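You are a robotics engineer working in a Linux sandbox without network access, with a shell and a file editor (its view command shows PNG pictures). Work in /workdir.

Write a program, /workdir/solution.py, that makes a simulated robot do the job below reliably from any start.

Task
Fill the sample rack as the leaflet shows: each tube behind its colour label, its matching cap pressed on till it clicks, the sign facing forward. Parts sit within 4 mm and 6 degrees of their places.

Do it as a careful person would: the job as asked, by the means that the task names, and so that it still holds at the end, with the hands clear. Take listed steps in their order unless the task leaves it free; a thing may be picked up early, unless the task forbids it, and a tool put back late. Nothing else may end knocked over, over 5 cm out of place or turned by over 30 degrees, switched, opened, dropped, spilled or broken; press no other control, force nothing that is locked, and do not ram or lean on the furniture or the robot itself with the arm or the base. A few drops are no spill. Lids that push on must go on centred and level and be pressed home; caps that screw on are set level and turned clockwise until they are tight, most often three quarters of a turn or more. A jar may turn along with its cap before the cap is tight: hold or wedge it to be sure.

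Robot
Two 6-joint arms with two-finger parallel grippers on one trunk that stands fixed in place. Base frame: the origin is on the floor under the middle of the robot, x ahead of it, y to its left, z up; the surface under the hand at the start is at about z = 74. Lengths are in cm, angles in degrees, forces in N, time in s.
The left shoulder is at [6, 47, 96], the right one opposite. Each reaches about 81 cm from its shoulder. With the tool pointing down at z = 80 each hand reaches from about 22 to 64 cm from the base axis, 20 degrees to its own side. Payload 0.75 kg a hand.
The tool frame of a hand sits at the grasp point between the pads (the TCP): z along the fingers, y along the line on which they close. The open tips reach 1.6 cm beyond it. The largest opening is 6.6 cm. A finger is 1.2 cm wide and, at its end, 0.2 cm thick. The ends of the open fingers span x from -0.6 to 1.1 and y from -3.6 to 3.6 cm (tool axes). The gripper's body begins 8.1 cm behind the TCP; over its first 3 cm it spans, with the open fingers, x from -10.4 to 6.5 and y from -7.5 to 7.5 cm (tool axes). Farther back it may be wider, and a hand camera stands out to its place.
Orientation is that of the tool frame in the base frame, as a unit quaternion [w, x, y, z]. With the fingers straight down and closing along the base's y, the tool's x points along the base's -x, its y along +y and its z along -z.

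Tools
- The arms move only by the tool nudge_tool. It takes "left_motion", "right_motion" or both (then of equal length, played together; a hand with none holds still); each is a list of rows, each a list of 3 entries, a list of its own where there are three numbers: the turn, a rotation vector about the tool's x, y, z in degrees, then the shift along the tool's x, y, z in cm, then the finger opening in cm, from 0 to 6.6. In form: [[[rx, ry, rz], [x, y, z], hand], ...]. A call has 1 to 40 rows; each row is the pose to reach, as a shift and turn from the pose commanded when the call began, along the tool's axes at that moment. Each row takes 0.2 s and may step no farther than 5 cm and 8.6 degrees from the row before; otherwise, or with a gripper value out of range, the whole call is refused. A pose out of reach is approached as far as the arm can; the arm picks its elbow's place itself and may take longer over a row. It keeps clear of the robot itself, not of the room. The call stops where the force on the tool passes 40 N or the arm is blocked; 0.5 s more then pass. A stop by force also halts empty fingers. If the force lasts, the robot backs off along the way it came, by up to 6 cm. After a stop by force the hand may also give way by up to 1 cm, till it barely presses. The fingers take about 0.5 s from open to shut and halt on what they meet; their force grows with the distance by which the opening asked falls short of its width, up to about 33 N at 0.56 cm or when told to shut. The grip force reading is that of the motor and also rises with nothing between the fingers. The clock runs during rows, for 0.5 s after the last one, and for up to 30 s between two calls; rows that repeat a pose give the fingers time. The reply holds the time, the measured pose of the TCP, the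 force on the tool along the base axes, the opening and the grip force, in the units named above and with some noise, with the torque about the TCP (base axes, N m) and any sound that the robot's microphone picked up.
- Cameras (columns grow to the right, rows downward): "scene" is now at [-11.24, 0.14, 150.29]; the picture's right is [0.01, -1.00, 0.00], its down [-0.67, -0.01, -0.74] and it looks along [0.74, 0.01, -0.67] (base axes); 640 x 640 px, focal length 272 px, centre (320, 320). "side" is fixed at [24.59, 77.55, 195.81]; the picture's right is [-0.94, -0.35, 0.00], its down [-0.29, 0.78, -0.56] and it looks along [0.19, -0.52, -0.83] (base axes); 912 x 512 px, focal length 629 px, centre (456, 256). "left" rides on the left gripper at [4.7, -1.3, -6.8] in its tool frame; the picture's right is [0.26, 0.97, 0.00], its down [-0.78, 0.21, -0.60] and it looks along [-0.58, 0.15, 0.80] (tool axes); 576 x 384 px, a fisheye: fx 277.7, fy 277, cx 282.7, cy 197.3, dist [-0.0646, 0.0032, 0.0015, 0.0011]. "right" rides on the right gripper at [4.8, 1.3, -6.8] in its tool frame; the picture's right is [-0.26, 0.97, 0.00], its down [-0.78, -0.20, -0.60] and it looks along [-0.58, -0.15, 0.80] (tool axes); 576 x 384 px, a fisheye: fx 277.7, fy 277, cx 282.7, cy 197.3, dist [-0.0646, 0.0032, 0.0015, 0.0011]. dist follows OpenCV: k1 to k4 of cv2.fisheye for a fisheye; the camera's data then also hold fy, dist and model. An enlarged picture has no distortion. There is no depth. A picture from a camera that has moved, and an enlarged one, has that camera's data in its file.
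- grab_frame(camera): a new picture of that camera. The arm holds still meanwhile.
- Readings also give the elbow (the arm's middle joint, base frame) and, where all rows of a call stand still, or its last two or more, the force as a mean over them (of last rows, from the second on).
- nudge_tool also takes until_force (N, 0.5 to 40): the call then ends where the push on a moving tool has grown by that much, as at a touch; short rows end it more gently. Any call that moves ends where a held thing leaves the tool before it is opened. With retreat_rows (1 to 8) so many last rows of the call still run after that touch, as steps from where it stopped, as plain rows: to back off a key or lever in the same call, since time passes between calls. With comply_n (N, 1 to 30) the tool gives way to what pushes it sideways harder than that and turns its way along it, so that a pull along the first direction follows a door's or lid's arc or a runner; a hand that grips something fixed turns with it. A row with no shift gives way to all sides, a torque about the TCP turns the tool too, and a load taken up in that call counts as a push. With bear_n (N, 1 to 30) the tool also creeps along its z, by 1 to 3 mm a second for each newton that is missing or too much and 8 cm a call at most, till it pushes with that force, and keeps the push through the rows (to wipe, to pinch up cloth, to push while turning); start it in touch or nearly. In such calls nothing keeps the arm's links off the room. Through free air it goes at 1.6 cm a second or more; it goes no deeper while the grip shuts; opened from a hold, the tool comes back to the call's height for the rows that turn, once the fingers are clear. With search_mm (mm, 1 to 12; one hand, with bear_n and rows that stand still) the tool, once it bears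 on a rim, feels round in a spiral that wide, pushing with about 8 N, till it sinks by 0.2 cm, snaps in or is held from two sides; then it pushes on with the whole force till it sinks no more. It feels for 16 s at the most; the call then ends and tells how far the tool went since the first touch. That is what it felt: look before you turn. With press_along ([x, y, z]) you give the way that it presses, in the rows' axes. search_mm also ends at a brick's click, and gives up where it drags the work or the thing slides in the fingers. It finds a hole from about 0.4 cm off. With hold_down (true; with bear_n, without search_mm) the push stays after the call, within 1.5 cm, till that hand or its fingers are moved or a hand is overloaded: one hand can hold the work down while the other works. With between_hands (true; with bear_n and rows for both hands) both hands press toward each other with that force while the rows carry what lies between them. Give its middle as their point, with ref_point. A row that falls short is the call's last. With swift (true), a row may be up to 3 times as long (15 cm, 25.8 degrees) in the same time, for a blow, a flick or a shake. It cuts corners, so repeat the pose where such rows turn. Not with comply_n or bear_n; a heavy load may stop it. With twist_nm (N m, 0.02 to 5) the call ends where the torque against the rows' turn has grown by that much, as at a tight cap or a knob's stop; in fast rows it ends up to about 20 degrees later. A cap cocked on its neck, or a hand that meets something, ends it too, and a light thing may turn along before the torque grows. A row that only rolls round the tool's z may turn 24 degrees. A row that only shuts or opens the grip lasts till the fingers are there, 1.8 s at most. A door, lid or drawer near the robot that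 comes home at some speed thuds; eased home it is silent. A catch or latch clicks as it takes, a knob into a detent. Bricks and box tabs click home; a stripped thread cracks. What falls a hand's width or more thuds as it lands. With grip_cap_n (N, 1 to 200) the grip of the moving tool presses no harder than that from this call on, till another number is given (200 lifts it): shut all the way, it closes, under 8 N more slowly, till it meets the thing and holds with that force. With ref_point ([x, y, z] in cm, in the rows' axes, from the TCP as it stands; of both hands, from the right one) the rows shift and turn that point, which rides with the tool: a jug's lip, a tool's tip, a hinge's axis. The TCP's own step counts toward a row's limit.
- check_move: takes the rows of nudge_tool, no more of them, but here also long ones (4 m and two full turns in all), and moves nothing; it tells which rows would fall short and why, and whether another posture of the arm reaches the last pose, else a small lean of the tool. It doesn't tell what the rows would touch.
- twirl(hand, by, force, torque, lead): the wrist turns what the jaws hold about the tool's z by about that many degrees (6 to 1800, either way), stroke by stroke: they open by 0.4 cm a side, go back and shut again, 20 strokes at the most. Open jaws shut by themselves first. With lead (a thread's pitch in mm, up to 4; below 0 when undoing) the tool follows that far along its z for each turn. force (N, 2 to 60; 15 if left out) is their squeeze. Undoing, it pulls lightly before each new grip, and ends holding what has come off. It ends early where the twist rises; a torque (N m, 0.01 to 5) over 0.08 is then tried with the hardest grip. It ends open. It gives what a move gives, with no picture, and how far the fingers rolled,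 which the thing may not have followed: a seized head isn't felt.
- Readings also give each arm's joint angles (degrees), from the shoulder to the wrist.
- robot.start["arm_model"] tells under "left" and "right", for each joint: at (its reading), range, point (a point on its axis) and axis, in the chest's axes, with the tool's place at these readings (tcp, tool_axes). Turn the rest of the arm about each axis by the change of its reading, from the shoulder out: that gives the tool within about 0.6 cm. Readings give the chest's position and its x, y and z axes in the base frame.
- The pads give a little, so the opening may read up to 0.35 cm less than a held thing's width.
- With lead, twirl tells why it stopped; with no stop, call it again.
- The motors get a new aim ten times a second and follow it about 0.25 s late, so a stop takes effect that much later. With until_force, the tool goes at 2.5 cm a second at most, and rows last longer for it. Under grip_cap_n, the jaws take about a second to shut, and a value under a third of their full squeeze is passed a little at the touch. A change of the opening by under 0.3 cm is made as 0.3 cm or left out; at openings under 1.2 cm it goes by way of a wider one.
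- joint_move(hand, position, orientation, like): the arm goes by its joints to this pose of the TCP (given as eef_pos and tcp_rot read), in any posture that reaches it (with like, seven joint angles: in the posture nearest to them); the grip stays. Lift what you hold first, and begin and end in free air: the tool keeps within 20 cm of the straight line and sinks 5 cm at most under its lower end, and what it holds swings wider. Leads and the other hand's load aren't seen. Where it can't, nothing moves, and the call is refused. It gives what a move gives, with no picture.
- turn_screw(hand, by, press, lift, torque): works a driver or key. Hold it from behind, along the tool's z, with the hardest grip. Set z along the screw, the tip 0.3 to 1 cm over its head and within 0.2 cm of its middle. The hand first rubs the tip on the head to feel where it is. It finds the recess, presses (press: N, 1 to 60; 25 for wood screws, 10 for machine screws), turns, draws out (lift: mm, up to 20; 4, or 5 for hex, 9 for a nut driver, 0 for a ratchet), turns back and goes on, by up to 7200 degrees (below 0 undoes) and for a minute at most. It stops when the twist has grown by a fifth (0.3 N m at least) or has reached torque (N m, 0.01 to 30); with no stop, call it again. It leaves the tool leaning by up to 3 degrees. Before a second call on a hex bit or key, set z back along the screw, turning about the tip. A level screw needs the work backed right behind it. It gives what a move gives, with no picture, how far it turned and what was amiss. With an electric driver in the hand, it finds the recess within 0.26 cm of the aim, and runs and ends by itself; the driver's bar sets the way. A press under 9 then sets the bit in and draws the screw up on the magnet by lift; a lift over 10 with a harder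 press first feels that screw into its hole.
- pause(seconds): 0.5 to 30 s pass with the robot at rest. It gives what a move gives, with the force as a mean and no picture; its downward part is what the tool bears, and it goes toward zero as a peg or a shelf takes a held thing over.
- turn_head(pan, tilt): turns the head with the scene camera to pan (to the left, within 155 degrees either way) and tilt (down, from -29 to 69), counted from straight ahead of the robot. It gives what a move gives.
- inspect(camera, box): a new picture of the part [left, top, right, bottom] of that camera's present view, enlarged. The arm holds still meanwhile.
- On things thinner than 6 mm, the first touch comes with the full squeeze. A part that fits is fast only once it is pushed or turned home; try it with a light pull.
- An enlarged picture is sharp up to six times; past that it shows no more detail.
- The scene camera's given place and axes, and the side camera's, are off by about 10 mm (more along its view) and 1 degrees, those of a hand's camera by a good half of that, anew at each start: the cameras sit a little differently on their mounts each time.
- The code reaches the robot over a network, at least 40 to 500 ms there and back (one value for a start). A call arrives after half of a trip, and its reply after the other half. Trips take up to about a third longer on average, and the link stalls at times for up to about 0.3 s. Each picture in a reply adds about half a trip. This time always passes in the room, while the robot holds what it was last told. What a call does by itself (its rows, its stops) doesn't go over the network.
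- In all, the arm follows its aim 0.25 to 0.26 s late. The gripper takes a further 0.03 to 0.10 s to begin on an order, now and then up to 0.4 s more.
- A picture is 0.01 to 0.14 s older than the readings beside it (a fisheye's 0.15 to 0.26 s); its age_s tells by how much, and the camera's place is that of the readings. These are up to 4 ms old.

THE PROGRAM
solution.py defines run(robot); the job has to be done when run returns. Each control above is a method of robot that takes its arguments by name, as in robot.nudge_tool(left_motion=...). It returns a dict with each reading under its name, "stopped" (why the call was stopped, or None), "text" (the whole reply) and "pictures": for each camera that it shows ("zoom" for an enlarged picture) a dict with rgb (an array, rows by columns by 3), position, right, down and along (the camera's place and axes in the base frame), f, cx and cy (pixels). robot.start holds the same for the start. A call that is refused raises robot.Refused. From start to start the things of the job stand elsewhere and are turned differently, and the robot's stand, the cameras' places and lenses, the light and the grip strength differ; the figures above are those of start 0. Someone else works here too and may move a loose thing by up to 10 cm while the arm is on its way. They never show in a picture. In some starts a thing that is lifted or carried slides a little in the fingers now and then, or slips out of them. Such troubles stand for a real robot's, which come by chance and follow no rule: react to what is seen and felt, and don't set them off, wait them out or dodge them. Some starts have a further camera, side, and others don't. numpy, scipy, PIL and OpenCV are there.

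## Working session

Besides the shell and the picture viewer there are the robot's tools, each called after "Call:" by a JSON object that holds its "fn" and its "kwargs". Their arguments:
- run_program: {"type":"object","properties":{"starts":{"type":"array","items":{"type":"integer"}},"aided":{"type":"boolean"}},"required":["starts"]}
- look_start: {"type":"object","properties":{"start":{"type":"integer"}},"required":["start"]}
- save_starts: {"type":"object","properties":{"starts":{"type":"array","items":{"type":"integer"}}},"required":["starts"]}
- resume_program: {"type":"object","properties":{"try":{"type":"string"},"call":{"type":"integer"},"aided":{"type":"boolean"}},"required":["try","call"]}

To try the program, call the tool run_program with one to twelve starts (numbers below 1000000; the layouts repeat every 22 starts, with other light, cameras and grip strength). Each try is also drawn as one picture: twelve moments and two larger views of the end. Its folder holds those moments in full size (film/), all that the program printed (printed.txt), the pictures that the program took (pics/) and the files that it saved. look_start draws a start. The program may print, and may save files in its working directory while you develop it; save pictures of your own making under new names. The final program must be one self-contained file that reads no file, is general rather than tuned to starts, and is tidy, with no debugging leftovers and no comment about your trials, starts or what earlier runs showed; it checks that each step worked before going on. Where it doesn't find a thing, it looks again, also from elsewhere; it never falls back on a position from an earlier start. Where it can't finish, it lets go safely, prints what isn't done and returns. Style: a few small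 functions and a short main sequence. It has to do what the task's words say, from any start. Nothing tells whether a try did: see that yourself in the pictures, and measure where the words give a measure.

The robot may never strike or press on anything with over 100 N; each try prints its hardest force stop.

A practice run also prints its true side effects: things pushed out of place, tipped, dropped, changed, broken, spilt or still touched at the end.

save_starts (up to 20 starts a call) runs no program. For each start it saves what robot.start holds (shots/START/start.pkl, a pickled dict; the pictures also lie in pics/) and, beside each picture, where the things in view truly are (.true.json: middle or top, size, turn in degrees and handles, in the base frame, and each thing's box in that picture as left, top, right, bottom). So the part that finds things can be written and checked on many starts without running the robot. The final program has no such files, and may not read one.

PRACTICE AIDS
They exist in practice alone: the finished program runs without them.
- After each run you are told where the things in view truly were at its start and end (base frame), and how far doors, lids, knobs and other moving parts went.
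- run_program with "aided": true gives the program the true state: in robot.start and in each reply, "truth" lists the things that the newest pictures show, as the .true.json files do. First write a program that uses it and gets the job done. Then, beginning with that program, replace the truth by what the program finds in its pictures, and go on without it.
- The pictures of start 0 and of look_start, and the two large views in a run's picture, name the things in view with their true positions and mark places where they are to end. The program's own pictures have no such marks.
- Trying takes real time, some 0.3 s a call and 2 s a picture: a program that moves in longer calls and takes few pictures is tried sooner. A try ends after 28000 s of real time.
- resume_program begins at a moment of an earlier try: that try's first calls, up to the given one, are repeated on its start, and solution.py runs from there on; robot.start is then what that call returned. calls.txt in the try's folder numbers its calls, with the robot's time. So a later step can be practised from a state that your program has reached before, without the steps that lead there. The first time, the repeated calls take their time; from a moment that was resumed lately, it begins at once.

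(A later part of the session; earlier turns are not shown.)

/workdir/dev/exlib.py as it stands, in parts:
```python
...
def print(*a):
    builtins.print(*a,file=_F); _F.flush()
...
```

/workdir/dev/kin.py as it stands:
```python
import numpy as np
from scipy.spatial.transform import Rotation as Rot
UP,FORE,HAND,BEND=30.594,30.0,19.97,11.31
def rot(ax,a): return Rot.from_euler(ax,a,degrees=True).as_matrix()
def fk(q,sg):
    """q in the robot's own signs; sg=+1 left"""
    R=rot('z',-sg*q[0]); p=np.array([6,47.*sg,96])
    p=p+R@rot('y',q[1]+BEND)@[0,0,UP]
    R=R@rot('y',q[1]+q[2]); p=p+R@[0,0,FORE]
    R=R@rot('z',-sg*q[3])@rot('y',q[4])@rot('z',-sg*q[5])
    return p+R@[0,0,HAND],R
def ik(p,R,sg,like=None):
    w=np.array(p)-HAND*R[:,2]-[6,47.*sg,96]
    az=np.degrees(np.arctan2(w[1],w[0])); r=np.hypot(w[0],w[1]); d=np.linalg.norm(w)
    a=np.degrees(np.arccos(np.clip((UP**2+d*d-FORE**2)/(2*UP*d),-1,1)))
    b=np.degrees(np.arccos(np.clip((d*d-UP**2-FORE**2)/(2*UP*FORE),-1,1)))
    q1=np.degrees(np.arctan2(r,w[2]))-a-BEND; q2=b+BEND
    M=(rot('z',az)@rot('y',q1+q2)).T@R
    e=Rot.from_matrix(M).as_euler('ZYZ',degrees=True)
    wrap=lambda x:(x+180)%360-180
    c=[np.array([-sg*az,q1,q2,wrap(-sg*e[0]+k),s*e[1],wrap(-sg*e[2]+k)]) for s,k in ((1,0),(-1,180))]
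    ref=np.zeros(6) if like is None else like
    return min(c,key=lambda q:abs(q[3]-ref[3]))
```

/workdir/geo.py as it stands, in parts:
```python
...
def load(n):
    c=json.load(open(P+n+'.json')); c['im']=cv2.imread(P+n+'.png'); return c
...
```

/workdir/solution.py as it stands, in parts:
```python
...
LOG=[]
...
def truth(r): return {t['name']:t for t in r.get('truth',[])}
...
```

```bash
cd /workdir && cat dev/e2.py; cat > b3.py <<'E'
import pickle,sys,warnings; warnings.simplefilter('ignore'); sys.path.insert(0,'dev')
from kin import *
np.set_printoptions(precision=2,suppress=True,linewidth=200)
def quat(q): return Rot.from_quat([q[1],q[2],q[3],q[0]]).as_matrix()
L=pickle.load(open('runs/005_start11/log.pkl','rb'))
for d in L[:60]:
    if 'cmd' not in d: continue
    side=d['cmd'][0]; sg=1 if side=='left' else -1
    qr=np.array(d[side+'_joint angles'])[[0,1,3,4,5,6]]
    q=ik(d[side+'_eef_pos'],quat(d[side+'_tcp_rot']),sg,qr); qc=ik(d['cmd'][1],d['cmd'][2],sg,qr)
    print(d['time_s'],d['tag'],q[[0,1,2,4]],(qc-q)[[0,1,2,4]])
E
python3 b3.py
```

```text
def run(robot):
    L,Rr=Arm(robot,'left'),Arm(robot,'right')
    keep(robot.start,'start')
    T=truth(robot.start); rk=T['sample rack']
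    Rk=Rot.from_euler('z',rk['yaw'],degrees=True).as_matrix(); c=np.array([*rk['centre'][:2],74])
    Rr.go([30,-45,105],tool_rot(0,0))
    hole=c+Rk@[-11.4,-4.5,3.5]
    p=hole+[0,0,10]; R=tool_rot(L.az(p),15,0)
    L.go(p,R,grip=0,hold=2)
    u=np.array([np.cos(np.radians(L.az(p))),np.sin(np.radians(L.az(p))),0]); v=np.cross([0,0,1],u)
    for d,name in ((np.array([0,0,1.]),'z'),(u,'r'),(v,'t')):
        for k in [1]*6+[-1]*12+[1]*6:
            L.go(L.cp+d*k*(.4 if name!='t' else .15),tag=name)
    L.go(hold=10,tag='wait');L.go(hold=10,tag='wait');L.go(hold=30,tag='wait')
    p=hole+[0,0,4]-0.3*u
    L.go(p,R); L.settle(p,R,2)
    keep(robot.grab_frame(camera='left'),'shut')
    L.go(L.cp+[0,0,-6],step=.5,until_force=10,tag='down')
    keep(robot.grab_frame(camera='left'),'in')
    for i in range(8):
        r=L.go(L.cp+[-2.5,-.5,0],step=.5,tag='drag')
        print(truth(r).get('sample rack'))
    keep(robot.grab_frame(camera='left'),'in')
    L.go(L.p+[0,0,0],tag='relax')
    L.go(L.cp+[0,0,10],tag='up')
    r=keep(robot.grab_frame(camera='scene'),'end')
    print(truth(r).get('sample rack'))
    save()
2.2  [  4.81 -21.7  114.08  87.84] [-0.05 -0.72  0.36  0.16]
4.6  [38.79 42.03 61.77 61.16] [-0.08  0.75 -0.75  0.04]
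5.6 z [38.79 42.06 61.42 61.48] [-0.08  0.49 -0.75  0.31]
6.6 z [38.8  42.05 61.28 61.89] [-0.08  0.28 -0.99  0.5 ]
7.6 z [38.77 42.11 60.52 62.69] [-0.05  0.01 -0.62  0.3 ]
8.7 z [38.76 42.05 60.28 63.24] [-0.04 -0.14 -0.79  0.37]
9.7 z [38.75 42.17 59.86 63.91] [-0.04 -0.45 -0.8   0.31]
10.7 z [38.74 42.24 59.27 64.64] [-0.03 -0.71 -0.65  0.2 ]
11.7 z [38.74 42.13 59.44 64.38] [-0.03 -0.41 -0.37 -0.16]
12.7 z [38.74 42.09 59.54 63.58] [-0.03 -0.18 -0.05  0.02]
13.8 z [38.73 41.98 59.71 63.  ] [-0.01  0.13  0.19 -0.01]
14.8 z [38.78 42.03 59.89 62.45] [-0.07  0.3   0.4  -0.06]
15.8 z [38.74 42.05 60.35 61.82] [-0.03  0.5   0.31 -0.03]
16.8 z [38.7  42.05 60.75 61.16] [0.01 0.73 0.28 0.04]
18.0 z [38.71 42.17 61.43 60.36] [ 0.    0.84 -0.06  0.26]
19.0 z [38.68 42.57 61.41 60.05] [ 0.04  0.69  0.29 -0.01]
20.1 z [38.67 42.85 61.65 59.52] [ 0.04  0.66  0.36 -0.06]
21.1 z [38.7  43.05 62.25 58.89] [0.01 0.73 0.07 0.01]
22.1 z [38.72 43.32 62.38 58.37] [-0.01  0.73  0.23 -0.03]
23.2 z [38.73 43.61 62.57 57.88] [-0.02  0.72  0.31 -0.1 ]
24.4 z [38.73 43.7  62.59 58.14] [-0.01  0.35  0.02  0.2 ]
25.4 z [38.69 43.72 62.56 58.63] [ 0.02  0.06 -0.25  0.27]
26.4 z [38.72 43.74 62.54 59.14] [-0.01 -0.22 -0.53  0.33]
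27.5 z [38.72 43.64 62.59 59.56] [-0.01 -0.38 -0.89  0.48]
28.5 z [38.73 43.66 62.32 60.17] [-0.02 -0.65 -0.95  0.45]
29.5 z [38.69 43.69 61.78 60.8 ] [ 0.02 -0.91 -0.76  0.4 ]
30.5 r [38.72 43.69 60.24 61.59] [-0.01  0.06 -1.02  0.44]
31.6 r [38.71 43.94 58.09 62.66] [ 0.    0.8  -0.73  0.23]
32.6 r [38.73 44.95 56.26 63.49] [-0.02  0.83 -0.83  0.3 ]
33.6 r [38.71 46.02 54.37 64.3 ] [ 0.    0.84 -0.97  0.43]
34.6 r [38.73 47.13 52.21 65.36] [-0.02  0.85 -0.92  0.37]
35.7 r [38.72 48.41 49.88 66.52] [-0.    0.75 -0.82  0.26]
36.7 r [38.74 48.3  50.89 65.87] [-0.02 -0.32  0.4  -0.14]
37.8 r [38.68 48.34 52.92 65.  ] [ 0.03 -1.49  0.49 -0.27]
38.8 r [38.67 47.78 55.02 63.94] [ 0.04 -2.    0.41 -0.15]
39.8 r [38.66 46.73 56.82 63.19] [ 0.06 -1.98  0.54 -0.3 ]
40.8 r [38.67 45.72 58.71 62.32] [ 0.04 -1.97  0.52 -0.29]
41.8 r [38.66 44.71 60.57 61.35] [ 0.05 -1.94  0.45 -0.15]
42.8 r [38.67 43.66 62.5  60.47] [ 0.04 -1.83  0.26 -0.07]
43.9 r [38.65 42.88 64.07 59.69] [ 0.06 -1.95  0.37 -0.05]
44.9 r [38.66 41.75 65.88 59.  ] [ 0.05 -1.72  0.19 -0.11]
45.9 r [38.64 41.03 67.34 58.27] [ 0.08 -1.87  0.32 -0.09]
46.9 r [38.68 39.99 69.06 57.47] [ 0.04 -1.68  0.16  0.01]
48.0 r [38.63 39.15 70.62 56.75] [ 0.09 -1.68  0.11  0.05]
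49.0 r [38.65 39.19 70.17 57.05] [ 0.06 -0.88 -0.95  0.42]
50.0 r [38.65 39.17 68.71 57.64] [ 0.06 -0.01 -1.05  0.53]
51.0 r [38.68 39.19 67.09 58.42] [ 0.03  0.84 -1.01  0.47]
52.0 r [38.65 39.96 65.53 59.05] [ 0.06  0.96 -1.09  0.59]
53.1 r [38.69 41.11 63.43 60.15] [ 0.02  0.72 -0.67  0.25]
54.1 r [38.68 41.83 62.06 60.81] [ 0.03  0.95 -1.04  0.39]
55.1 t [38.69 42.01 61.88 60.8 ] [-0.14  0.76 -0.86  0.4 ]
56.1 t [38.56 42.07 61.75 60.87] [-0.16  0.71 -0.73  0.33]
57.1 t [38.36 42.12 61.65 60.93] [-0.13  0.66 -0.63  0.28]
58.1 t [38.14 42.13 61.64 60.92] [-0.07  0.65 -0.64  0.29]
59.1 t [38.   42.19 61.53 60.98] [-0.08  0.6  -0.53  0.24]
60.2 t [37.91 42.19 61.52 60.98] [-0.16  0.6  -0.53  0.24]
61.2 t [37.9  42.12 61.67 60.79] [ 0.02  0.67 -0.68  0.42]
62.2 t [37.89 42.14 61.64 60.81] [ 0.19  0.64 -0.63  0.4 ]
63.2 t [38.06 42.18 61.55 60.82] [ 0.18  0.6  -0.53  0.39]
```

```bash
cd /workdir && mkdir -p src && cat > src/a_geometry.py <<'E'
import itertools

import cv2
import numpy as np
from scipy.optimize import least_squares
from scipy.spatial.transform import Rotation

X, Y, Z = np.eye(3)


# ---------------------------------------------------------------- frames

def turn(axis, degrees):
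    return cv2.Rodrigues(np.radians(degrees) * np.asarray(axis, float))[0]


def frame(rotation=np.eye(3), position=(0, 0, 0)):
    pose = np.eye(4)
    pose[:3, :3], pose[:3, 3] = rotation, position
    return pose


def shift(vector):
    return frame(position=vector)


def inverse(pose):
    return frame(pose[:3, :3].T, -pose[:3, :3].T @ pose[:3, 3])


def apply(pose, points):
    return np.asarray(points) @ pose[:3, :3].T + pose[:3, 3]


def twist(vector):
    """The pose for a rotation vector (degrees) followed by a shift (cm)."""
    return frame(turn(vector[:3], 1), vector[3:6])


def untwist(pose):
    return np.r_[Rotation.from_matrix(pose[:3, :3]).as_rotvec(degrees=True), pose[:3, 3]]


def norm(vectors):
    return np.linalg.norm(vectors, axis=-1)


def unit(vectors):
    return vectors / (norm(vectors)[..., None] + 1e-12)


def wrap(degrees):
    return (degrees + 180) % 360 - 180


def bearing(vector):
    return np.degrees(np.arctan2(vector[1], vector[0]))


def angle(a, b):
    return np.degrees(np.arccos(np.clip(unit(a) @ unit(b), -1, 1)))


def swing(a, b):
    """The shortest rotation that takes direction a to direction b."""
    return turn(unit(np.cross(a, b)), angle(a, b))


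def between(start, end, share):
    step = untwist(inverse(start) @ end)
    return start @ twist(step * share)


def leaning(azimuth, tilt):
    """Tool axes with the fingers leaning from straight down toward an azimuth."""
    return turn(Z, azimuth) @ turn(Y, 180 - tilt)
E
cat > src/b_arm.py <<'E'


# ---------------------------------------------------------------- arms

UPPER_ARM, FOREARM, HAND, ELBOW_BEND = 30.594, 30.0, 19.97, 11.31
JOINT_LOW = np.array([-170, -98, 22, -165, 10, -168])
JOINT_HIGH = np.array([170, 66, 165, 165, 120, 168])
JOINT_PLAY = np.array([[-0.1, -1.0, -0.7, -0.2, -0.15, -0.2], [0.1, 0.7, 0.3, 0.2, 0.3, 0.2]])


class Arm:
    """One arm. Poses are true ones: the joint readings plus the calibrated offsets."""

    def __init__(self, robot, side):
        self.robot, self.side = robot, side
        self.sign = 1 if side == "left" else -1
        self.shoulder = np.array([6, 47.0 * self.sign, 96])
        self.offset = np.zeros(6)
        self.play = JOINT_PLAY.copy()
        self.read(robot.start)
        self.aim, self.opening = self.joints.copy(), 6.6

    def forward(self, q):
        base = turn(Z, -self.sign * q[0])
        fore = base @ turn(Y, q[1] + q[2])
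        tool = fore @ turn(Z, -self.sign * q[3]) @ turn(Y, q[4]) @ turn(Z, -self.sign * q[5])
        elbow = self.shoulder + UPPER_ARM * (base @ turn(Y, q[1] + ELBOW_BEND))[:, 2]
        return frame(tool, elbow + FOREARM * fore[:, 2] + HAND * tool[:, 2])

    def solve(self, pose):
        """Joint angles for a pose, with the elbow up and the wrist bent down."""
        wrist = pose[:3, 3] - HAND * pose[:3, 2] - self.shoulder
        span, azimuth = norm(wrist), bearing(wrist)
        cosines = [(UPPER_ARM ** 2 + span ** 2 - FOREARM ** 2) / (2 * UPPER_ARM * span),
                   (span ** 2 - UPPER_ARM ** 2 - FOREARM ** 2) / (2 * UPPER_ARM * FOREARM)]
        lift, bend = np.degrees(np.arccos(np.clip(cosines, -1, 1)))
        upper = angle(wrist, Z) - lift
        rest = (turn(Z, azimuth) @ turn(Y, upper + bend)).T @ pose[:3, :3]
        return np.array([-self.sign * azimuth, upper - ELBOW_BEND, bend + ELBOW_BEND,
                         -self.sign * bearing(rest[:, 2]), angle(rest[:, 2], Z),
                         -self.sign * bearing(rest[2] * [-1, 1, 0])])

    def margin(self, pose):
        """Degrees between the joints at a pose and their limits; negative where out of reach."""
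        q = self.solve(pose)
        return min((q - JOINT_LOW).min(), (JOINT_HIGH - q).min())

    def read(self, reply):
        w, x, y, z = reply[self.side + "_tcp_rot"]
        rotation = Rotation.from_quat([x, y, z, w]).as_matrix()
        self.joints = self.solve(frame(rotation, reply[self.side + "_eef_pos"]))
        self.width = reply[self.side + "_gripper_width"]
        self.reply = reply

    @property
    def pose(self):
        return self.forward(self.joints + self.offset)

    def lead(self, path):
        """Joint commands along a path of true angles, running ahead by each joint's play."""
        aims, last, ahead = [], self.joints, self.aim - self.joints
        for q in np.array(path) - self.offset:
            ahead = np.where(q - last > 0.04, np.maximum(ahead, self.play[1]), ahead)
            ahead = np.where(q - last < -0.04, np.minimum(ahead, self.play[0]), ahead)
            aims += [q + ahead] if aims else [last + ahead, q + ahead]
            last = q
        return aims

    def rows(self, aims):
        origin = inverse(self.forward(self.aim))
        steps = [untwist(origin @ self.forward(q)) for q in aims]
        return [[step[:3].tolist(), step[3:].tolist(), float(self.opening)] for step in steps]

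    def send(self, aims, **options):
        """Plays joint commands, cut into rows and calls of allowed length."""
        fine = []
        for start, end in zip([self.aim] + list(aims), aims):
            step = untwist(inverse(self.forward(start)) @ self.forward(end))
            count = int(max(norm(step[:3]) / 7, norm(step[3:]) / 4.2)) + 1
            fine += list(np.linspace(start, end, count + 1)[1:])
        for first in range(0, len(fine), 40):
            part = fine[first:first + 40]
            self.read(self.robot.nudge_tool(**{self.side + "_motion": self.rows(part)}, **options))
            self.aim = part[-1]
        return self.reply

    def line(self, goal, step=3.0):
        start = self.pose
        change = untwist(inverse(start) @ goal)
        count = int(max(norm(change[:3]) / 2, norm(change[3:])) / step) + 1
        return [self.solve(between(start, goal, (i + 1) / count)) for i in range(count)]

    def move(self, goal, step=3.0):
        return self.send(self.lead(self.line(goal, step)))

    def travel(self, goal):
        path = np.linspace(self.joints + self.offset, self.solve(goal), 3)[1:]
        return self.send(self.lead(path))

    def settle(self, goal, point=(0, 0, 0), within=0.04, tries=6):
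        """Brings a point that rides with the tool to where it lies at the goal pose."""
        for _ in range(tries):
            miss = apply(goal, point) - apply(self.pose, point)
            if norm(miss * [1, 1, 0.4]) < within and angle(goal[:3, 2], self.pose[:3, 2]) < 0.5:
                return True
            self.move(goal)
        return False

    def grip(self, opening, **options):
        self.opening = opening
        return self.send([self.aim] * 3, **options)
E
cat > dev/dbg.py <<'E'


# ---- development only
import pickle, builtins, warnings, time, traceback
warnings.simplefilter('ignore')
np.set_printoptions(precision=2,suppress=True,linewidth=220)
_F=open('out.txt','w'); LOG=[]
def say(*a): builtins.print(*a,file=_F); _F.flush()
class Spy:
    def __init__(s,robot):
        s._r=robot; s.start=robot.start; s.Refused=robot.Refused; s.n=0; s.truth={}; s._keep('start',{},robot.start)
    def _keep(s,name,kw,r):
        d={k:v for k,v in r.items() if k not in('pictures',)}
        d['call']=name; d['n']=s.n; d['kw']={k:v for k,v in kw.items() if 'motion' not in k}
        d['pictures']={c:{k:v for k,v in p.items() if k!='rgb'} for c,p in r.get('pictures',{}).items()}
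        s.truth.update({t['name']:t for t in r.get('truth',[])})
        LOG.append(d); s.last=r
    def __getattr__(s,name):
        def f(**kw):
            r=getattr(s._r,name)(**kw); s.n+=1; s._keep(name,kw,r); return r
        return f
def save(): pickle.dump(LOG,open('log.pkl','wb'))
def extra(r):
    known=('time_s','left_','right_','chest','head','left joints','right joints')
    return ' | '.join(l for l in r['text'].split('\n') if not l.startswith(known))
def show(a,tag,goal=None):
    r=a.reply; e=''
    if goal is not None:
        d=untwist(a.pose@inverse(goal)); e=f'err {a.pose[:3,3]-goal[:3,3]} {d[:3]}'
    say(f"#{a.robot.n} {r['time_s']:.1f} {tag} {a.side[0]}",a.pose[:3,3],e,'u',a.aim-a.joints,'f',np.array(r[a.side+'_ft_force']),'w',a.width,r['stopped'] or '',extra(r))
KNOWN={34.0:0}
CAL={19:([1.23,0.59,-0.2,-4.16,0.26,-0.73],[-0.88,-0.02,-0.54,2.69,0.08,-0.53]),11:([1.54,-0.16,0.36,-3.45,-2.8,-0.15],[-0.58,-0.15,0.04,1.61,-0.08,-0.7]),7:([-0.95,-0.15,-0.44,2.46,0.38,0.16],[-1.18,-0.19,0.46,2.95,-0.29,1.13])}
E
cat > dev/e5.py <<'E'
def run(robot):
    robot=Spy(robot)
    L,R=Arm(robot,'left'),Arm(robot,'right')
    rng=np.random.default_rng(1)
    def anchor(a,T):
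        x,y,z,w=Rotation.from_matrix(T[:3,:3]).as_quat(); q=a.solve(T)
        a.read(robot.joint_move(hand=a.side,position=T[:3,3].tolist(),orientation=[w,x,y,z],like=np.insert(q,2,0).tolist())); a.aim=q; show(a,'anchor',T)
    anchor(R,frame(leaning(0,0),[30,-45,105]))
    anchor(L,frame(leaning(-30,20),[35,25,105]))
    for p in ([35,10,95],[42,-3,95],[55,35,97],[32,35,90]):
        T=frame(leaning(bearing(p-L.shoulder),22),p); L.travel(shift([0,0,4])@T); show(L,'travel',shift([0,0,4])@T)
        L.move(T); show(L,'down',T)
        for k in range(5):
            T=shift(rng.normal(0,.2,3)*(k>0))@T
            for i in range(3): L.move(T); show(L,'fine%d'%i,T)
        L.read(robot.pause(seconds=3)); show(L,'pause',T)
        for k in range(4):
            T=shift([0,0,-.6])@T; L.move(T,.3); show(L,'dz',T)
        for k in range(2):
            T=shift([0,0,2])@T; L.move(T); show(L,'up',T)
        anchor(L,T)
    save()
E
cat src/a_geometry.py src/b_arm.py dev/dbg.py dev/e5.py > solution.py
python3 - <<'E'
exec(open('/workdir/src/a_geometry.py').read()+open('/workdir/src/b_arm.py').read())
import pickle
class Rb: start=pickle.load(open('/workdir/shots/0/start.pkl','rb'))
for s in ('left','right'):
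    a=Arm(Rb,s); print(a.joints,Rb.start[s+'_joint angles'],a.pose[:3,3])
    q=np.array([20,10,80,40,50,-70.]); print(a.solve(a.forward(q)))
E
```

```text
[ 5.16851254e+01  1.51295587e+01  7.62361305e+01 -1.50220620e-02
  8.92070666e+01  5.15708168e+01] [51.7, 15.1, 0.0, 76.2, 0.0, 89.2, 51.5] [ 32.92  12.94 102.71]
[ 20.  10.  80.  40.  50. -70.]
[ 4.21766584e+01  1.35915625e+01  8.12481043e+01 -3.26633009e-02
  8.58077354e+01  4.20646388e+01] [42.2, 13.7, 0.0, 81.1, 0.0, 85.9, 42.0] [ 37.54 -18.44 101.25]
[ 20.  10.  80.  40.  50. -70.]
```

Call:
{"fn": "run_program", "kwargs": {"starts": [19]}}

```text
start 19: the program ran to its end; ended at 120 s after 102 calls; force stops 0; side effects: none; picture: runs/008_start19/film.png
truly, at the start (base frame, cm): sample rack middle [53.7, -1.3, 79.9], turned -88.0 degrees; black button tube middle [65.3, 37.8, 78.8], turned -74.0 degrees; red button tube middle [42.0, -13.3, 78.8], turned -108.0 degrees; blue button tube middle [49.9, 26.4, 78.8], turned -68.0 degrees; yellow button tube middle [52.6, -32.8, 78.8], turned 135.0 degrees; green button tube middle [62.2, 24.7, 78.8], turned -76.0 degrees; pink button tube middle [59.1, -35.6, 78.8], turned -93.0 degrees; orange button tube middle [66.2, 11.0, 78.8], turned -108.0 degrees; purple button tube middle [54.2, -20.8, 78.8], turned -60.0 degrees; header sign middle [74.3, 30.1, 79.2], turned -118.0 degrees; black tube cap middle [41.1, -27.8, 75.0], turned 75.0 degrees; red tube cap middle [34.8, 32.7, 75.0], turned -13.0 degrees; blue tube cap middle [53.7, -43.8, 75.0], turned 167.0 degrees; yellow tube cap middle [35.1, 10.4, 75.0], turned -120.0 degrees; green tube cap middle [45.1, -21.6, 75.0], turned 68.0 degrees; pink tube cap middle [45.9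, 18.6, 75.0], turned -166.0 degrees
truly, at the end (base frame, cm): sample rack middle [53.7, -1.3, 79.9], turned -88.0 degrees; black button tube middle [65.3, 37.8, 78.8], turned -74.0 degrees; red button tube middle [42.0, -13.3, 78.8], turned -108.0 degrees; blue button tube middle [49.9, 26.4, 78.8], turned -68.0 degrees; yellow button tube middle [52.6, -32.8, 78.8], turned 135.0 degrees; green button tube middle [62.2, 24.7, 78.8], turned -76.0 degrees; pink button tube middle [59.1, -35.6, 78.8], turned -93.0 degrees; orange button tube middle [66.2, 11.0, 78.8], turned -108.0 degrees; purple button tube middle [54.2, -20.8, 78.8], turned -60.0 degrees; header sign middle [74.3, 30.1, 79.2], turned -118.0 degrees; black tube cap middle [41.1, -27.8, 75.0], turned 75.0 degrees; red tube cap middle [34.8, 32.7, 75.0], turned -13.0 degrees; blue tube cap middle [53.7, -43.8, 75.0], turned 167.0 degrees; yellow tube cap middle [35.1, 10.4, 75.0], turned -120.0 degrees; green tube cap middle [45.1, -21.6, 75.0], turned 68.0 degrees; pink tube cap middle [45.9, 18.6, 75.0], turned -166.0 degrees
```

```bash
cd /workdir && sed -E 's/ l \[[^]]*\]//; s/ w 6.*  / /; s/ f \[[^]]*\]//' runs/008_start19/out.txt | cut -c1-170 | sed -n '1,52p;76,102p'
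```

```text
#1 1.4 anchor r [ 30.22 -44.83 104.54] err [ 0.22  0.17 -0.46] [-0.    1.26  0.  ] u [-0.27 -1.33  0.19 -0.11 -0.12 -0.26] 
#2 3.0 anchor err [ 0.13 -0.29 -1.14] [ 1.12  1.95 -0.04] u [-0.05 -2.08  0.4  -0.37 -0.53  0.07] 
#3 4.7 travel err [-0.14 -0.05 -0.75] [0.69 0.54 0.19] u [-0.14 -0.03 -0.96  0.39 -0.42 -0.71] 
#4 5.9 down err [-0.22  0.01 -0.95] [ 0.72  0.83 -0.63] u [-0.16 -0.23 -0.05 -0.18 -0.23  0.17] 
#5 6.9 fine0 err [-0.02  0.04 -0.81] [0.94 0.8  0.18] u [-0.16 -2.07 -0.52 -0.18 -0.04  0.  ] 
#6 7.8 fine1 err [-0.07  0.2  -0.38] [0.58 0.32 0.16] u [-0.14 -2.29  0.01  0.03 -0.29 -0.43] 
#7 8.8 fine2 err [-0.02  0.02  0.04] [-0.04 -0.07 -0.32] u [-0.1  -2.18 -0.8   0.06 -0.23  0.02] 
#8 9.8 fine0 err [ 0.01  0.08 -0.29] [ 0.32  0.15 -0.26] u [ 0.2  -2.44  0.17 -0.28 -0.18  0.62] 
#9 10.7 fine1 err [-0.03  0.07 -0.05] [0.29 0.09 0.37] u [ 0.1  -2.49 -0.66  0.09  0.02 -0.02] 
#10 11.7 fine2 err [-0.03 -0.12  0.22] [-0.17  0.01 -0.09] u [-0.17 -2.41 -0.35  0.04 -0.41 -0.12] 
#11 12.7 fine0 err [-0.15  0.11 -0.  ] [ 0.04  0.19 -0.04] u [-0.18 -2.17 -0.01 -0.37 -0.49  0.31] 
#12 13.6 fine1 err [ 0.09  0.12 -0.68] [ 0.53 -0.03  0.21] u [-0.17  0.11 -1.17  0.18  0.16 -0.14] 
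#13 14.6 fine2 err [-0.01 -0.06 -0.38] [0.31 0.58 0.19] u [-0.15 -1.61 -0.94 -0.06  0.08 -0.28] 
#14 15.6 fine0 err [ 0.08 -0.06 -0.37] [ 0.32 -0.1  -0.23] u [-0.2  -2.13 -0.93  0.07  0.39 -0.2 ] 
#15 16.5 fine1 err [ 0.05 -0.03 -0.1 ] [-0.04  0.38  0.18] u [-0.05 -2.39 -0.72 -0.19  0.25  0.31] 
#16 17.5 fine2 err [-0.02  0.14 -0.08] [0.06 0.33 0.2 ] u [ 0.27 -2.35  0.15 -0.46 -0.28  0.38] 
#17 18.5 fine0 err [-0.08  0.16 -0.16] [ 0.38 -0.08  0.2 ] u [ 0.13 -2.27 -0.07  0.09 -0.25 -0.19] 
#18 19.4 fine1 err [-0.02 -0.04 -0.67] [0.5  0.36 0.04] u [-0.18 -0.08 -0.81  0.29  0.02 -0.36] 
#19 20.6 fine2 err [-0.04  0.01 -0.47] [ 0.7   0.77 -0.  ] u [-0.14 -1.75 -0.45  0.04 -0.33 -0.21] 
#20 24.2 pause err [ 0.05 -0.08 -0.38] [ 0.39  0.39 -0.03] u [-0.16 -1.68 -0.48  0.17  0.11 -0.26] 
#21 25.1 dz err [ 0.01  0.13 -0.32] [0.51 0.23 0.27] u [-0.15 -1.99  0.23  0.1  -0.32 -0.2 ] 
#22 26.3 dz err [ 0.02  0.09 -0.76] [1.03 0.78 0.35] u [-0.12 -0.36  0.58  0.38 -0.83 -0.62] 
#23 27.7 dz err [-0.09  0.12 -0.79] [ 0.36  0.28 -0.12] u [-0.1  -1.57 -0.14  0.31 -0.   -0.43] 
#24 28.7 dz err [ 0.02  0.07 -0.14] [ 0.25  0.06 -0.15] u [-0.04 -1.7  -0.72 -0.17 -0.22  0.42] 
#25 29.6 up err [-0.02  0.07 -0.39] [0.4  0.31 0.4 ] u [ 0.06 -2.09 -0.84  0.06  0.29 -0.15] 
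#26 30.6 up err [-0.04  0.01 -0.16] [ 0.1   0.26 -0.2 ] u [-0.03 -2.24 -0.88 -0.11  0.26  0.19] 
#27 31.4 anchor err [ 0.01  0.09 -0.17] [ 0.31  0.18 -0.11] u [ 0.09 -0.16 -0.03 -0.04 -0.17  0.23] 
#28 33.2 travel err [ 0.01  0.14 -1.09] [1.08 1.15 0.17] u [ 0.27 -0.41 -0.39 -0.09 -0.44 -0.23] 
#29 34.2 down err [-0.18 -0.04 -1.83] [ 1.9   1.08 -0.19] u [ 0.04 -3.1   1.13  0.05 -1.35 -0.28] 
#30 35.2 fine0 err [-0.11 -0.01 -0.44] [-0.18  0.28 -0.41] u [-0.03 -3.02  0.15 -0.34 -0.48  0.27] 
#31 36.1 fine1 err [-0.    0.21 -1.13] [1.28 0.8  0.25] u [ 0.16 -0.36 -0.58 -0.16 -0.26  0.06] 
#32 37.1 fine2 err [-0.18  0.28 -1.76] [ 1.47  1.33 -0.02] u [ 0.26 -2.14 -0.53 -0.06 -0.26 -0.06] 
#33 38.1 fine0 err [-0.13 -0.02 -1.09] [0.82 0.35 0.06] u [ 0.06 -2.93 -1.16  0.1   0.11 -0.1 ] 
#34 39.0 fine1 err [-0.11 -0.16  0.03] [-0.02 -0.01  0.07] u [-0.3  -3.09 -0.81  0.31  0.13 -0.5 ] 
#35 40.0 fine2 err [ 0.03  0.21 -0.11] [0.03 0.09 0.06] u [-0.14 -2.73 -0.53  0.21  0.25 -0.38] 
#36 41.0 fine0 err [-0.11  0.21 -0.44] [ 0.72  0.5  -0.34] u [ 0.18 -2.92 -0.   -0.36 -0.09  0.08] 
#37 41.9 fine1 err [ 0.05  0.09 -0.07] [ 0.27 -0.13  0.28] u [ 0.15 -2.93 -0.78  0.04 -0.21 -0.15] 
#38 42.9 fine2 err [ 0.02 -0.18  0.15] [-0.37 -0.25 -0.14] u [ 0.08 -2.96 -0.57  0.16  0.06 -0.12] 
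#39 43.9 fine0 err [-0.13  0.29 -0.26] [ 0.53  0.22 -0.11] u [ 0.14 -2.62 -0.66 -0.14  0.36  0.36] 
#40 44.8 fine1 err [-0.37 -0.11 -1.19] [1.14 0.97 0.05] u [-0.2  -0.49 -0.46  0.21 -0.17 -0.06] 
#41 45.8 fine2 err [-0.35 -0.03 -1.61] [ 1.26  1.16 -0.07] u [-0.43 -2.31 -0.01  0.04 -0.25 -0.36] 
#42 46.8 fine0 err [-0.06  0.24 -1.  ] [ 1.1   0.31 -0.16] u [-0.45 -2.79 -0.49  0.13 -0.06 -0.23] 
#43 47.7 fine1 err [ 0.15  0.25 -0.23] [0.42 0.45 0.36] u [-0.18 -3.03 -0.56  0.1  -0.2   0.11] 
#44 48.7 fine2 err [-0.01  0.27 -0.15] [0.4  0.06 0.16] u [ 0.17 -2.74 -0.42  0.02 -0.13 -0.31] 
#45 52.3 pause err [-0.06  0.25 -0.05] [0.41 0.03 0.01] u [ 0.12 -2.68 -0.34  0.01 -0.27 -0.19] 
#46 53.6 dz err [-0.12  0.06 -1.54] [ 1.29  0.87 -0.28] u [ 0.08 -0.66  0.18  0.13 -0.33  0.07] 
#47 55.2 dz err [-0.12  0.07 -1.59] [1.13 1.   0.2 ] u [ 0.05 -2.35  0.06  0.05 -0.23 -0.04] 
#48 56.8 dz err [-0.25  0.16 -1.09] [ 0.93  0.9  -0.38] u [ 0.05 -3.01 -0.3  -0.33 -0.25  0.26] 
#49 58.1 dz err [-0.15  0.3  -0.56] [0.93 0.57 0.09] u [ 0.06 -3.21 -0.15 -0.23 -0.69  0.16] 
#50 59.1 up err [-0.12  0.1  -0.01] [ 0.17  0.26 -0.21] u [ 0.08 -3.04 -0.95 -0.01  0.1   0.07] 
#51 60.2 up err [-0.03  0.1   0.11] [-0.09 -0.1   0.18] u [ 0.08 -2.63 -1.51 -0.1   0.57 -0.  ] 
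#52 61.0 anchor err [-0.05  0.07 -0.38] [0.35 0.21 0.13] u [-0.03 -0.14 -0.38  0.09  0.11 -0.18] 
#76 90.1 up err [0.15 0.05 0.19] [ 0.01  0.17 -0.05] u [ 0.24 -2.41 -0.55  0.08 -0.22  0.03] 
#77 90.9 anchor err [-0.03  0.05 -0.24] [ 0.05  0.51 -0.05] u [ 0.1  -0.29  0.09 -0.15 -0.3   0.2 ] 
#78 93.0 travel err [ 0.07 -0.03 -0.12] [0.31 0.46 0.11] u [-0.01 -1.59  0.66  0.45 -0.63 -0.56] 
#79 94.2 down err [-0.26  0.13 -0.36] [ 0.45  0.89 -0.12] u [-0.06  0.28  0.48  0.4  -1.02 -0.36] 
#80 95.2 fine0 err [ 0.25  0.03 -0.  ] [ 0.16 -0.45  0.48] u [-0.17 -1.28 -0.56  0.83 -0.55 -1.1 ] 
#81 96.2 fine1 err [-0.28 -0.01 -0.14] [ 0.06  0.49 -0.41] u [-0.23 -1.21  0.05  0.32  0.   -0.39] 
#82 97.1 fine2 err [-0.08  0.02 -0.32] [ 0.4   0.79 -0.01] u [-0.3  -0.03 -0.55 -0.09 -0.46  0.06] 
#83 98.1 fine0 err [ 0.15  0.09 -0.18] [-0.01  0.16  0.17] u [ 0.09 -1.55 -0.46 -0.1  -0.15  0.24] 
#84 99.1 fine1 err [-0.05  0.18 -0.08] [-0.09  0.32  0.17] u [ 0.62 -1.55  0.18 -0.82  0.16  1.01] 
#85 100.0 fine2 err [ 0.05 -0.03  0.11] [ 0.09 -0.23 -0.15] u [ 0.51 -1.44 -0.6  -0.54 -0.19  0.86] 
#86 101.0 fine0 err [-0.03 -0.04 -0.07] [ 0.19  0.12 -0.25] u [-0.26 -1.62  0.35  0.36 -0.24 -0.21] 
#87 102.0 fine1 err [-0.07 -0.01 -0.11] [-0.23  0.21  0.13] u [-0.15 -1.74  0.2  -0.16 -0.09  0.1 ] 
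#88 102.9 fine2 err [-0.01 -0.01  0.13] [-0.05  0.06  0.29] u [ 0.02 -1.56 -0.54 -0.06 -0.06 -0.29] 
#89 103.9 fine0 err [-0.26  0.08 -0.51] [ 0.77  0.59 -0.27] u [-0.3   0.08 -1.1   0.71  0.46 -1.02] 
#90 104.9 fine1 err [ 0.02 -0.09 -0.15] [-0.09  0.53 -0.21] u [-0.17 -1.54 -0.84 -0.06  0.29 -0.15] 
#91 105.9 fine2 err [-0.15  0.03 -0.07] [-0.07  0.29  0.04] u [ 0.16 -1.44  0.13 -0.54 -0.31  0.44] 
#92 106.9 fine0 err [-0.1   0.02 -0.17] [0.4  0.33 0.14] u [-0.15  0.42 -0.72  0.16 -0.48 -0.49] 
#93 107.8 fine1 err [ 0.13 -0.15  0.06] [ 0.1  -0.37 -0.39] u [-0.44 -1.16 -0.54  0.58 -0.22 -0.63] 
#94 109.0 fine2 err [-0.24  0.14 -0.2 ] [-0.    0.51 -0.08] u [-0.15 -1.12 -0.07 -0.07  0.18  0.18] 
#95 112.6 pause err [-0.31  0.15 -0.25] [-0.04  0.65  0.27] u [-0.25 -1.12 -0.16  0.08  0.15 -0.39] 
#96 113.7 dz err [-0.29  0.14 -0.38] [0.51 0.76 0.01] u [-0.02  0.33 -0.01  0.16 -0.37 -0.18] 
#97 114.9 dz err [-0.17  0.12 -0.31] [0.54 0.87 0.01] u [-0.11  0.15  0.36  0.44 -0.89 -0.38] 
#98 116.1 dz err [-0.13 -0.04 -0.23] [-0.05  0.29 -0.07] u [-0.18  0.39  0.13  0.09 -0.6  -0.12] 
#99 117.2 dz err [-0.11  0.12 -0.37] [0.07 0.51 0.18] u [ 0.06  0.12  0.05 -0.59 -0.27  0.55] 
#100 118.2 up err [-0.03  0.12 -0.29] [0.45 0.55 0.13] u [ 0.17 -1.61 -0.65 -0.22  0.17  0.24] 
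#101 119.2 up err [-0.17 -0.1  -0.  ] [-0.19 -0.05 -0.33] u [-0.02 -1.33 -0.98 -0.14  0.43  0.15] 
#102 120.0 anchor err [-0.14  0.03 -0.  ] [-0.07  0.18 -0.07] u [ 0.07  0.21 -0.15 -0.31 -0.19  0.33] 
```

```bash
cd /workdir && cat > dev/e6.py <<'E'
def run(robot):
    robot=Spy(robot)
    L,R=Arm(robot,'left'),Arm(robot,'right')
    def anchor(a,T):
        x,y,z,w=Rotation.from_matrix(T[:3,:3]).as_quat(); q=a.solve(T)
        a.read(robot.joint_move(hand=a.side,position=T[:3,3].tolist(),orientation=[w,x,y,z],like=np.insert(q,2,0).tolist())); a.aim=q; LOG[-1]['aim']=q; LOG[-1]['tag']='anchor'
    def go(q,tag,n=1):
        L.send([q]*n); LOG[-1]['aim']=q.copy(); LOG[-1]['tag']=tag
    def wait(n):
        for i in range(n): L.read(robot.pause(seconds=.5)); LOG[-1]['aim']=L.aim.copy(); LOG[-1]['tag']='wait'
    anchor(R,frame(leaning(0,0),[30,-45,105]))
    p=np.array([38,3,97.]); anchor(L,frame(leaning(bearing(p-L.shoulder),22),p)); wait(6)
    for j,s in ((0,.1),(1,.4),(2,.25),(3,.2),(4,.15)):
        e=np.eye(6)[j]
        go(L.aim+e*s*10,f'big{j}'); wait(3)
        for k in range(4): go(L.aim+e*s,f'+{j}')
        wait(2)
        for k in range(14): go(L.aim-e*s,f'-{j}')
        wait(2)
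    save()
E
cat src/a_geometry.py src/b_arm.py dev/dbg.py dev/e6.py > solution.py
cat > b4.py <<'E'
import pickle,sys
exec(open('/workdir/src/a_geometry.py').read()+open('/workdir/src/b_arm.py').read())
np.set_printoptions(precision=2,suppress=True,linewidth=200)
L=pickle.load(open(sys.argv[1]+'/log.pkl','rb'))
class Rb: start=L[0]
a=Arm(Rb,'left'); q0=None
for d in L[2:]:
    a.read(d); qr=np.array(d['left_joint angles'])[[0,1,3,4,5,6]]
    if q0 is None: q0=d['aim']
    print(d['time_s'],d['tag'],(d['aim']-q0)[:5],(qr-q0)[:5],(a.joints-qr)[:5],d['left_eef_pos'],d['left_elbow'])
E
```

```text
(no output)
```

Call:
{"fn": "run_program", "kwargs": {"starts": [19], "aided": true}}

```text
start 19: the program ran to its end; ended at 120 s after 138 calls; force stops 0; side effects: none; picture: runs/009_start19/film.png
truly, at the start (base frame, cm): sample rack middle [53.7, -1.3, 79.9], turned -88.0 degrees; black button tube middle [65.3, 37.8, 78.8], turned -74.0 degrees; red button tube middle [42.0, -13.3, 78.8], turned -108.0 degrees; blue button tube middle [49.9, 26.4, 78.8], turned -68.0 degrees; yellow button tube middle [52.6, -32.8, 78.8], turned 135.0 degrees; green button tube middle [62.2, 24.7, 78.8], turned -76.0 degrees; pink button tube middle [59.1, -35.6, 78.8], turned -93.0 degrees; orange button tube middle [66.2, 11.0, 78.8], turned -108.0 degrees; purple button tube middle [54.2, -20.8, 78.8], turned -60.0 degrees; header sign middle [74.3, 30.1, 79.2], turned -118.0 degrees; black tube cap middle [41.1, -27.8, 75.0], turned 75.0 degrees; red tube cap middle [34.8, 32.7, 75.0], turned -13.0 degrees; blue tube cap middle [53.7, -43.8, 75.0], turned 167.0 degrees; yellow tube cap middle [35.1, 10.4, 75.0], turned -120.0 degrees; green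 tube cap middle [45.1, -21.6, 75.0], turned 68.0 degrees; pink tube cap middle [45.9, 18.6, 75.0], turned -166.0 degrees
truly, at the end (base frame, cm): sample rack middle [53.7, -1.3, 79.9], turned -88.0 degrees; black button tube middle [65.3, 37.8, 78.8], turned -74.0 degrees; red button tube middle [42.0, -13.3, 78.8], turned -108.0 degrees; blue button tube middle [49.9, 26.4, 78.8], turned -68.0 degrees; yellow button tube middle [52.6, -32.8, 78.8], turned 135.0 degrees; green button tube middle [62.2, 24.7, 78.8], turned -76.0 degrees; pink button tube middle [59.1, -35.6, 78.8], turned -93.0 degrees; orange button tube middle [66.2, 11.0, 78.8], turned -108.0 degrees; purple button tube middle [54.2, -20.8, 78.8], turned -60.0 degrees; header sign middle [74.3, 30.1, 79.2], turned -118.0 degrees; black tube cap middle [41.1, -27.8, 75.0], turned 75.0 degrees; red tube cap middle [34.8, 32.7, 75.0], turned -13.0 degrees; blue tube cap middle [53.7, -43.8, 75.0], turned 167.0 degrees; yellow tube cap middle [35.1, 10.4, 75.0], turned -120.0 degrees; green tube cap middle [45.1, -21.6, 75.0], turned 68.0 degrees; pink tube cap middle [45.9, 18.6, 75.0], turned -166.0 degrees
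```

```bash
cd /workdir && python3 b4.py runs/009_start19 > v/o.txt; head -12 v/o.txt; python3 - <<'E'
import re
for l in open('/workdir/v/o.txt').read().split('\n')[7:-1]:
    t=l.split()[1]; A=[list(map(float,m.split())) for m in re.findall(r'\[([^\],]*)\]',l)]
    if t!='wait': j=int(t[-1])
    print(('\n' if t.startswith('big') else '')+f'{t}:{A[0][j]:.2f}/{A[1][j]:.2f}',end=' ')
E
```

```text
3.0 anchor [0. 0. 0. 0. 0.] [-0.27  0.32 -0.2   0.3   0.48] [ 0.08 -0.12  0.18 -0.04 -0.1 ] [38.02, 3.15, 96.77] [16.41, 32.79, 121.01]
4.0 wait [0. 0. 0. 0. 0.] [-0.17  0.32 -0.1   0.3   0.48] [-0.01 -0.11  0.16 -0.04 -0.19] [38.01, 3.15, 96.72] [16.41, 32.79, 121.01]
5.0 wait [0. 0. 0. 0. 0.] [-0.17  0.32 -0.1   0.3   0.38] [-0.02 -0.07  0.22 -0.04 -0.19] [38.02, 3.15, 96.66] [16.41, 32.79, 121.01]
6.1 wait [0. 0. 0. 0. 0.] [-0.17  0.42 -0.1   0.4   0.38] [-0.04 -0.13  0.19 -0.07 -0.09] [38.01, 3.16, 96.63] [16.41, 32.79, 121.01]
7.2 wait [0. 0. 0. 0. 0.] [-0.17  0.42 -0.    0.4   0.38] [-0.03 -0.13  0.13 -0.08 -0.13] [38.0, 3.16, 96.61] [16.41, 32.79, 121.01]
8.2 wait [0. 0. 0. 0. 0.] [-0.17  0.42 -0.    0.4   0.38] [-0.01 -0.05  0.01 -0.14  0.05] [38.0, 3.17, 96.58] [16.41, 32.79, 121.01]
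9.3 wait [0. 0. 0. 0. 0.] [-0.17  0.42 -0.    0.4   0.38] [-0.02 -0.12  0.18 -0.02 -0.1 ] [37.96, 3.17, 96.56] [16.41, 32.79, 121.01]
10.0 big0 [1. 0. 0. 0. 0.] [ 0.83  0.42 -0.    0.    0.18] [ 0.02 -0.04  0.11  0.05 -0.12] [37.3, 2.57, 96.56] [16.08, 32.62, 121.01]
11.1 wait [1. 0. 0. 0. 0.] [0.93 0.42 0.1  0.   0.08] [-0.05 -0.06  0.1   0.03 -0.1 ] [37.27, 2.57, 96.53] [16.08, 32.62, 121.01]
12.4 wait [1. 0. 0. 0. 0.] [0.93 0.52 0.1  0.   0.08] [-0.03 -0.2   0.22  0.02 -0.18] [37.24, 2.58, 96.5] [16.08, 32.62, 121.01]
13.4 wait [1. 0. 0. 0. 0.] [0.93 0.52 0.1  0.   0.08] [ 0.01 -0.1   0.08 -0.06  0.04] [37.23, 2.58, 96.47] [16.08, 32.62, 121.01]
14.2 +0 [1.1 0.  0.  0.  0. ] [0.93 0.52 0.1  0.   0.08] [ 0.02 -0.1   0.12 -0.06 -0.  ] [37.22, 2.58, 96.45] [16.08, 32.62, 121.01]

big0:1.00/0.83 wait:1.00/0.93 wait:1.00/0.93 wait:1.00/0.93 +0:1.10/0.93 +0:1.20/1.03 +0:1.30/1.23 +0:1.40/1.23 wait:1.40/1.23 wait:1.40/1.23 -0:1.30/1.23 -0:1.20/1.23 -0:1.10/1.23 -0:1.00/1.23 -0:0.90/1.23 -0:0.80/1.13 -0:0.70/1.13 -0:0.60/0.93 -0:0.50/0.83 -0:0.40/0.63 -0:0.30/0.53 -0:0.20/0.43 -0:0.10/0.23 -0:-0.00/0.23 wait:-0.00/0.23 wait:-0.00/0.13 
big1:4.00/4.02 wait:4.00/4.12 wait:4.00/4.12 wait:4.00/4.22 +1:4.40/4.72 +1:4.80/4.82 +1:5.20/5.52 +1:5.60/5.72 wait:5.60/5.72 wait:5.60/5.72 -1:5.20/5.72 -1:4.80/5.72 -1:4.40/5.72 -1:4.00/5.72 -1:3.60/5.72 -1:3.20/5.72 -1:2.80/5.52 -1:2.40/5.02 -1:2.00/4.62 -1:1.60/4.32 -1:1.20/3.92 -1:0.80/3.32 -1:0.40/3.12 -1:0.00/2.42 wait:0.00/2.42 wait:0.00/2.42 
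big2:2.50/2.70 wait:2.50/2.70 wait:2.50/2.80 wait:2.50/2.80 +2:2.75/3.00 +2:3.00/3.20 +2:3.25/3.60 +2:3.50/3.90 wait:3.50/3.90 wait:3.50/3.90 -2:3.25/3.90 -2:3.00/3.90 -2:2.75/3.70 -2:2.50/3.20 -2:2.25/3.10 -2:2.00/2.90 -2:1.75/2.50 -2:1.50/2.20 -2:1.25/1.70 -2:1.00/1.50 -2:0.75/1.40 -2:0.50/1.00 -2:0.25/0.80 -2:0.00/0.70 wait:0.00/0.60 wait:0.00/0.60 
big3:2.00/1.90 wait:2.00/2.00 wait:2.00/2.00 wait:2.00/2.00 +3:2.20/2.00 +3:2.40/2.40 +3:2.60/2.50 +3:2.80/2.50 wait:2.80/2.50 wait:2.80/2.50 -3:2.60/2.50 -3:2.40/2.50 -3:2.20/2.30 -3:2.00/2.30 -3:1.80/2.20 -3:1.60/1.70 -3:1.40/1.20 -3:1.20/1.20 -3:1.00/1.20 -3:0.80/0.60 -3:0.60/0.60 -3:0.40/0.50 -3:0.20/0.40 -3:0.00/0.10 wait:0.00/0.00 wait:0.00/0.00 
big4:1.50/1.48 wait:1.50/1.58 wait:1.50/1.58 wait:1.50/1.58 +4:1.65/1.58 +4:1.80/1.88 +4:1.95/1.88 +4:2.10/1.88 wait:2.10/1.88 wait:2.10/1.88 -4:1.95/1.88 -4:1.80/1.88 -4:1.65/2.08 -4:1.50/2.08 -4:1.35/1.58 -4:1.20/1.58 -4:1.05/1.58 -4:0.90/1.68 -4:0.75/1.28 -4:0.60/1.28 -4:0.45/1.28 -4:0.30/1.18 -4:0.15/0.38 -4:0.00/0.38 wait:0.00/0.38 wait:0.00/0.38 
```

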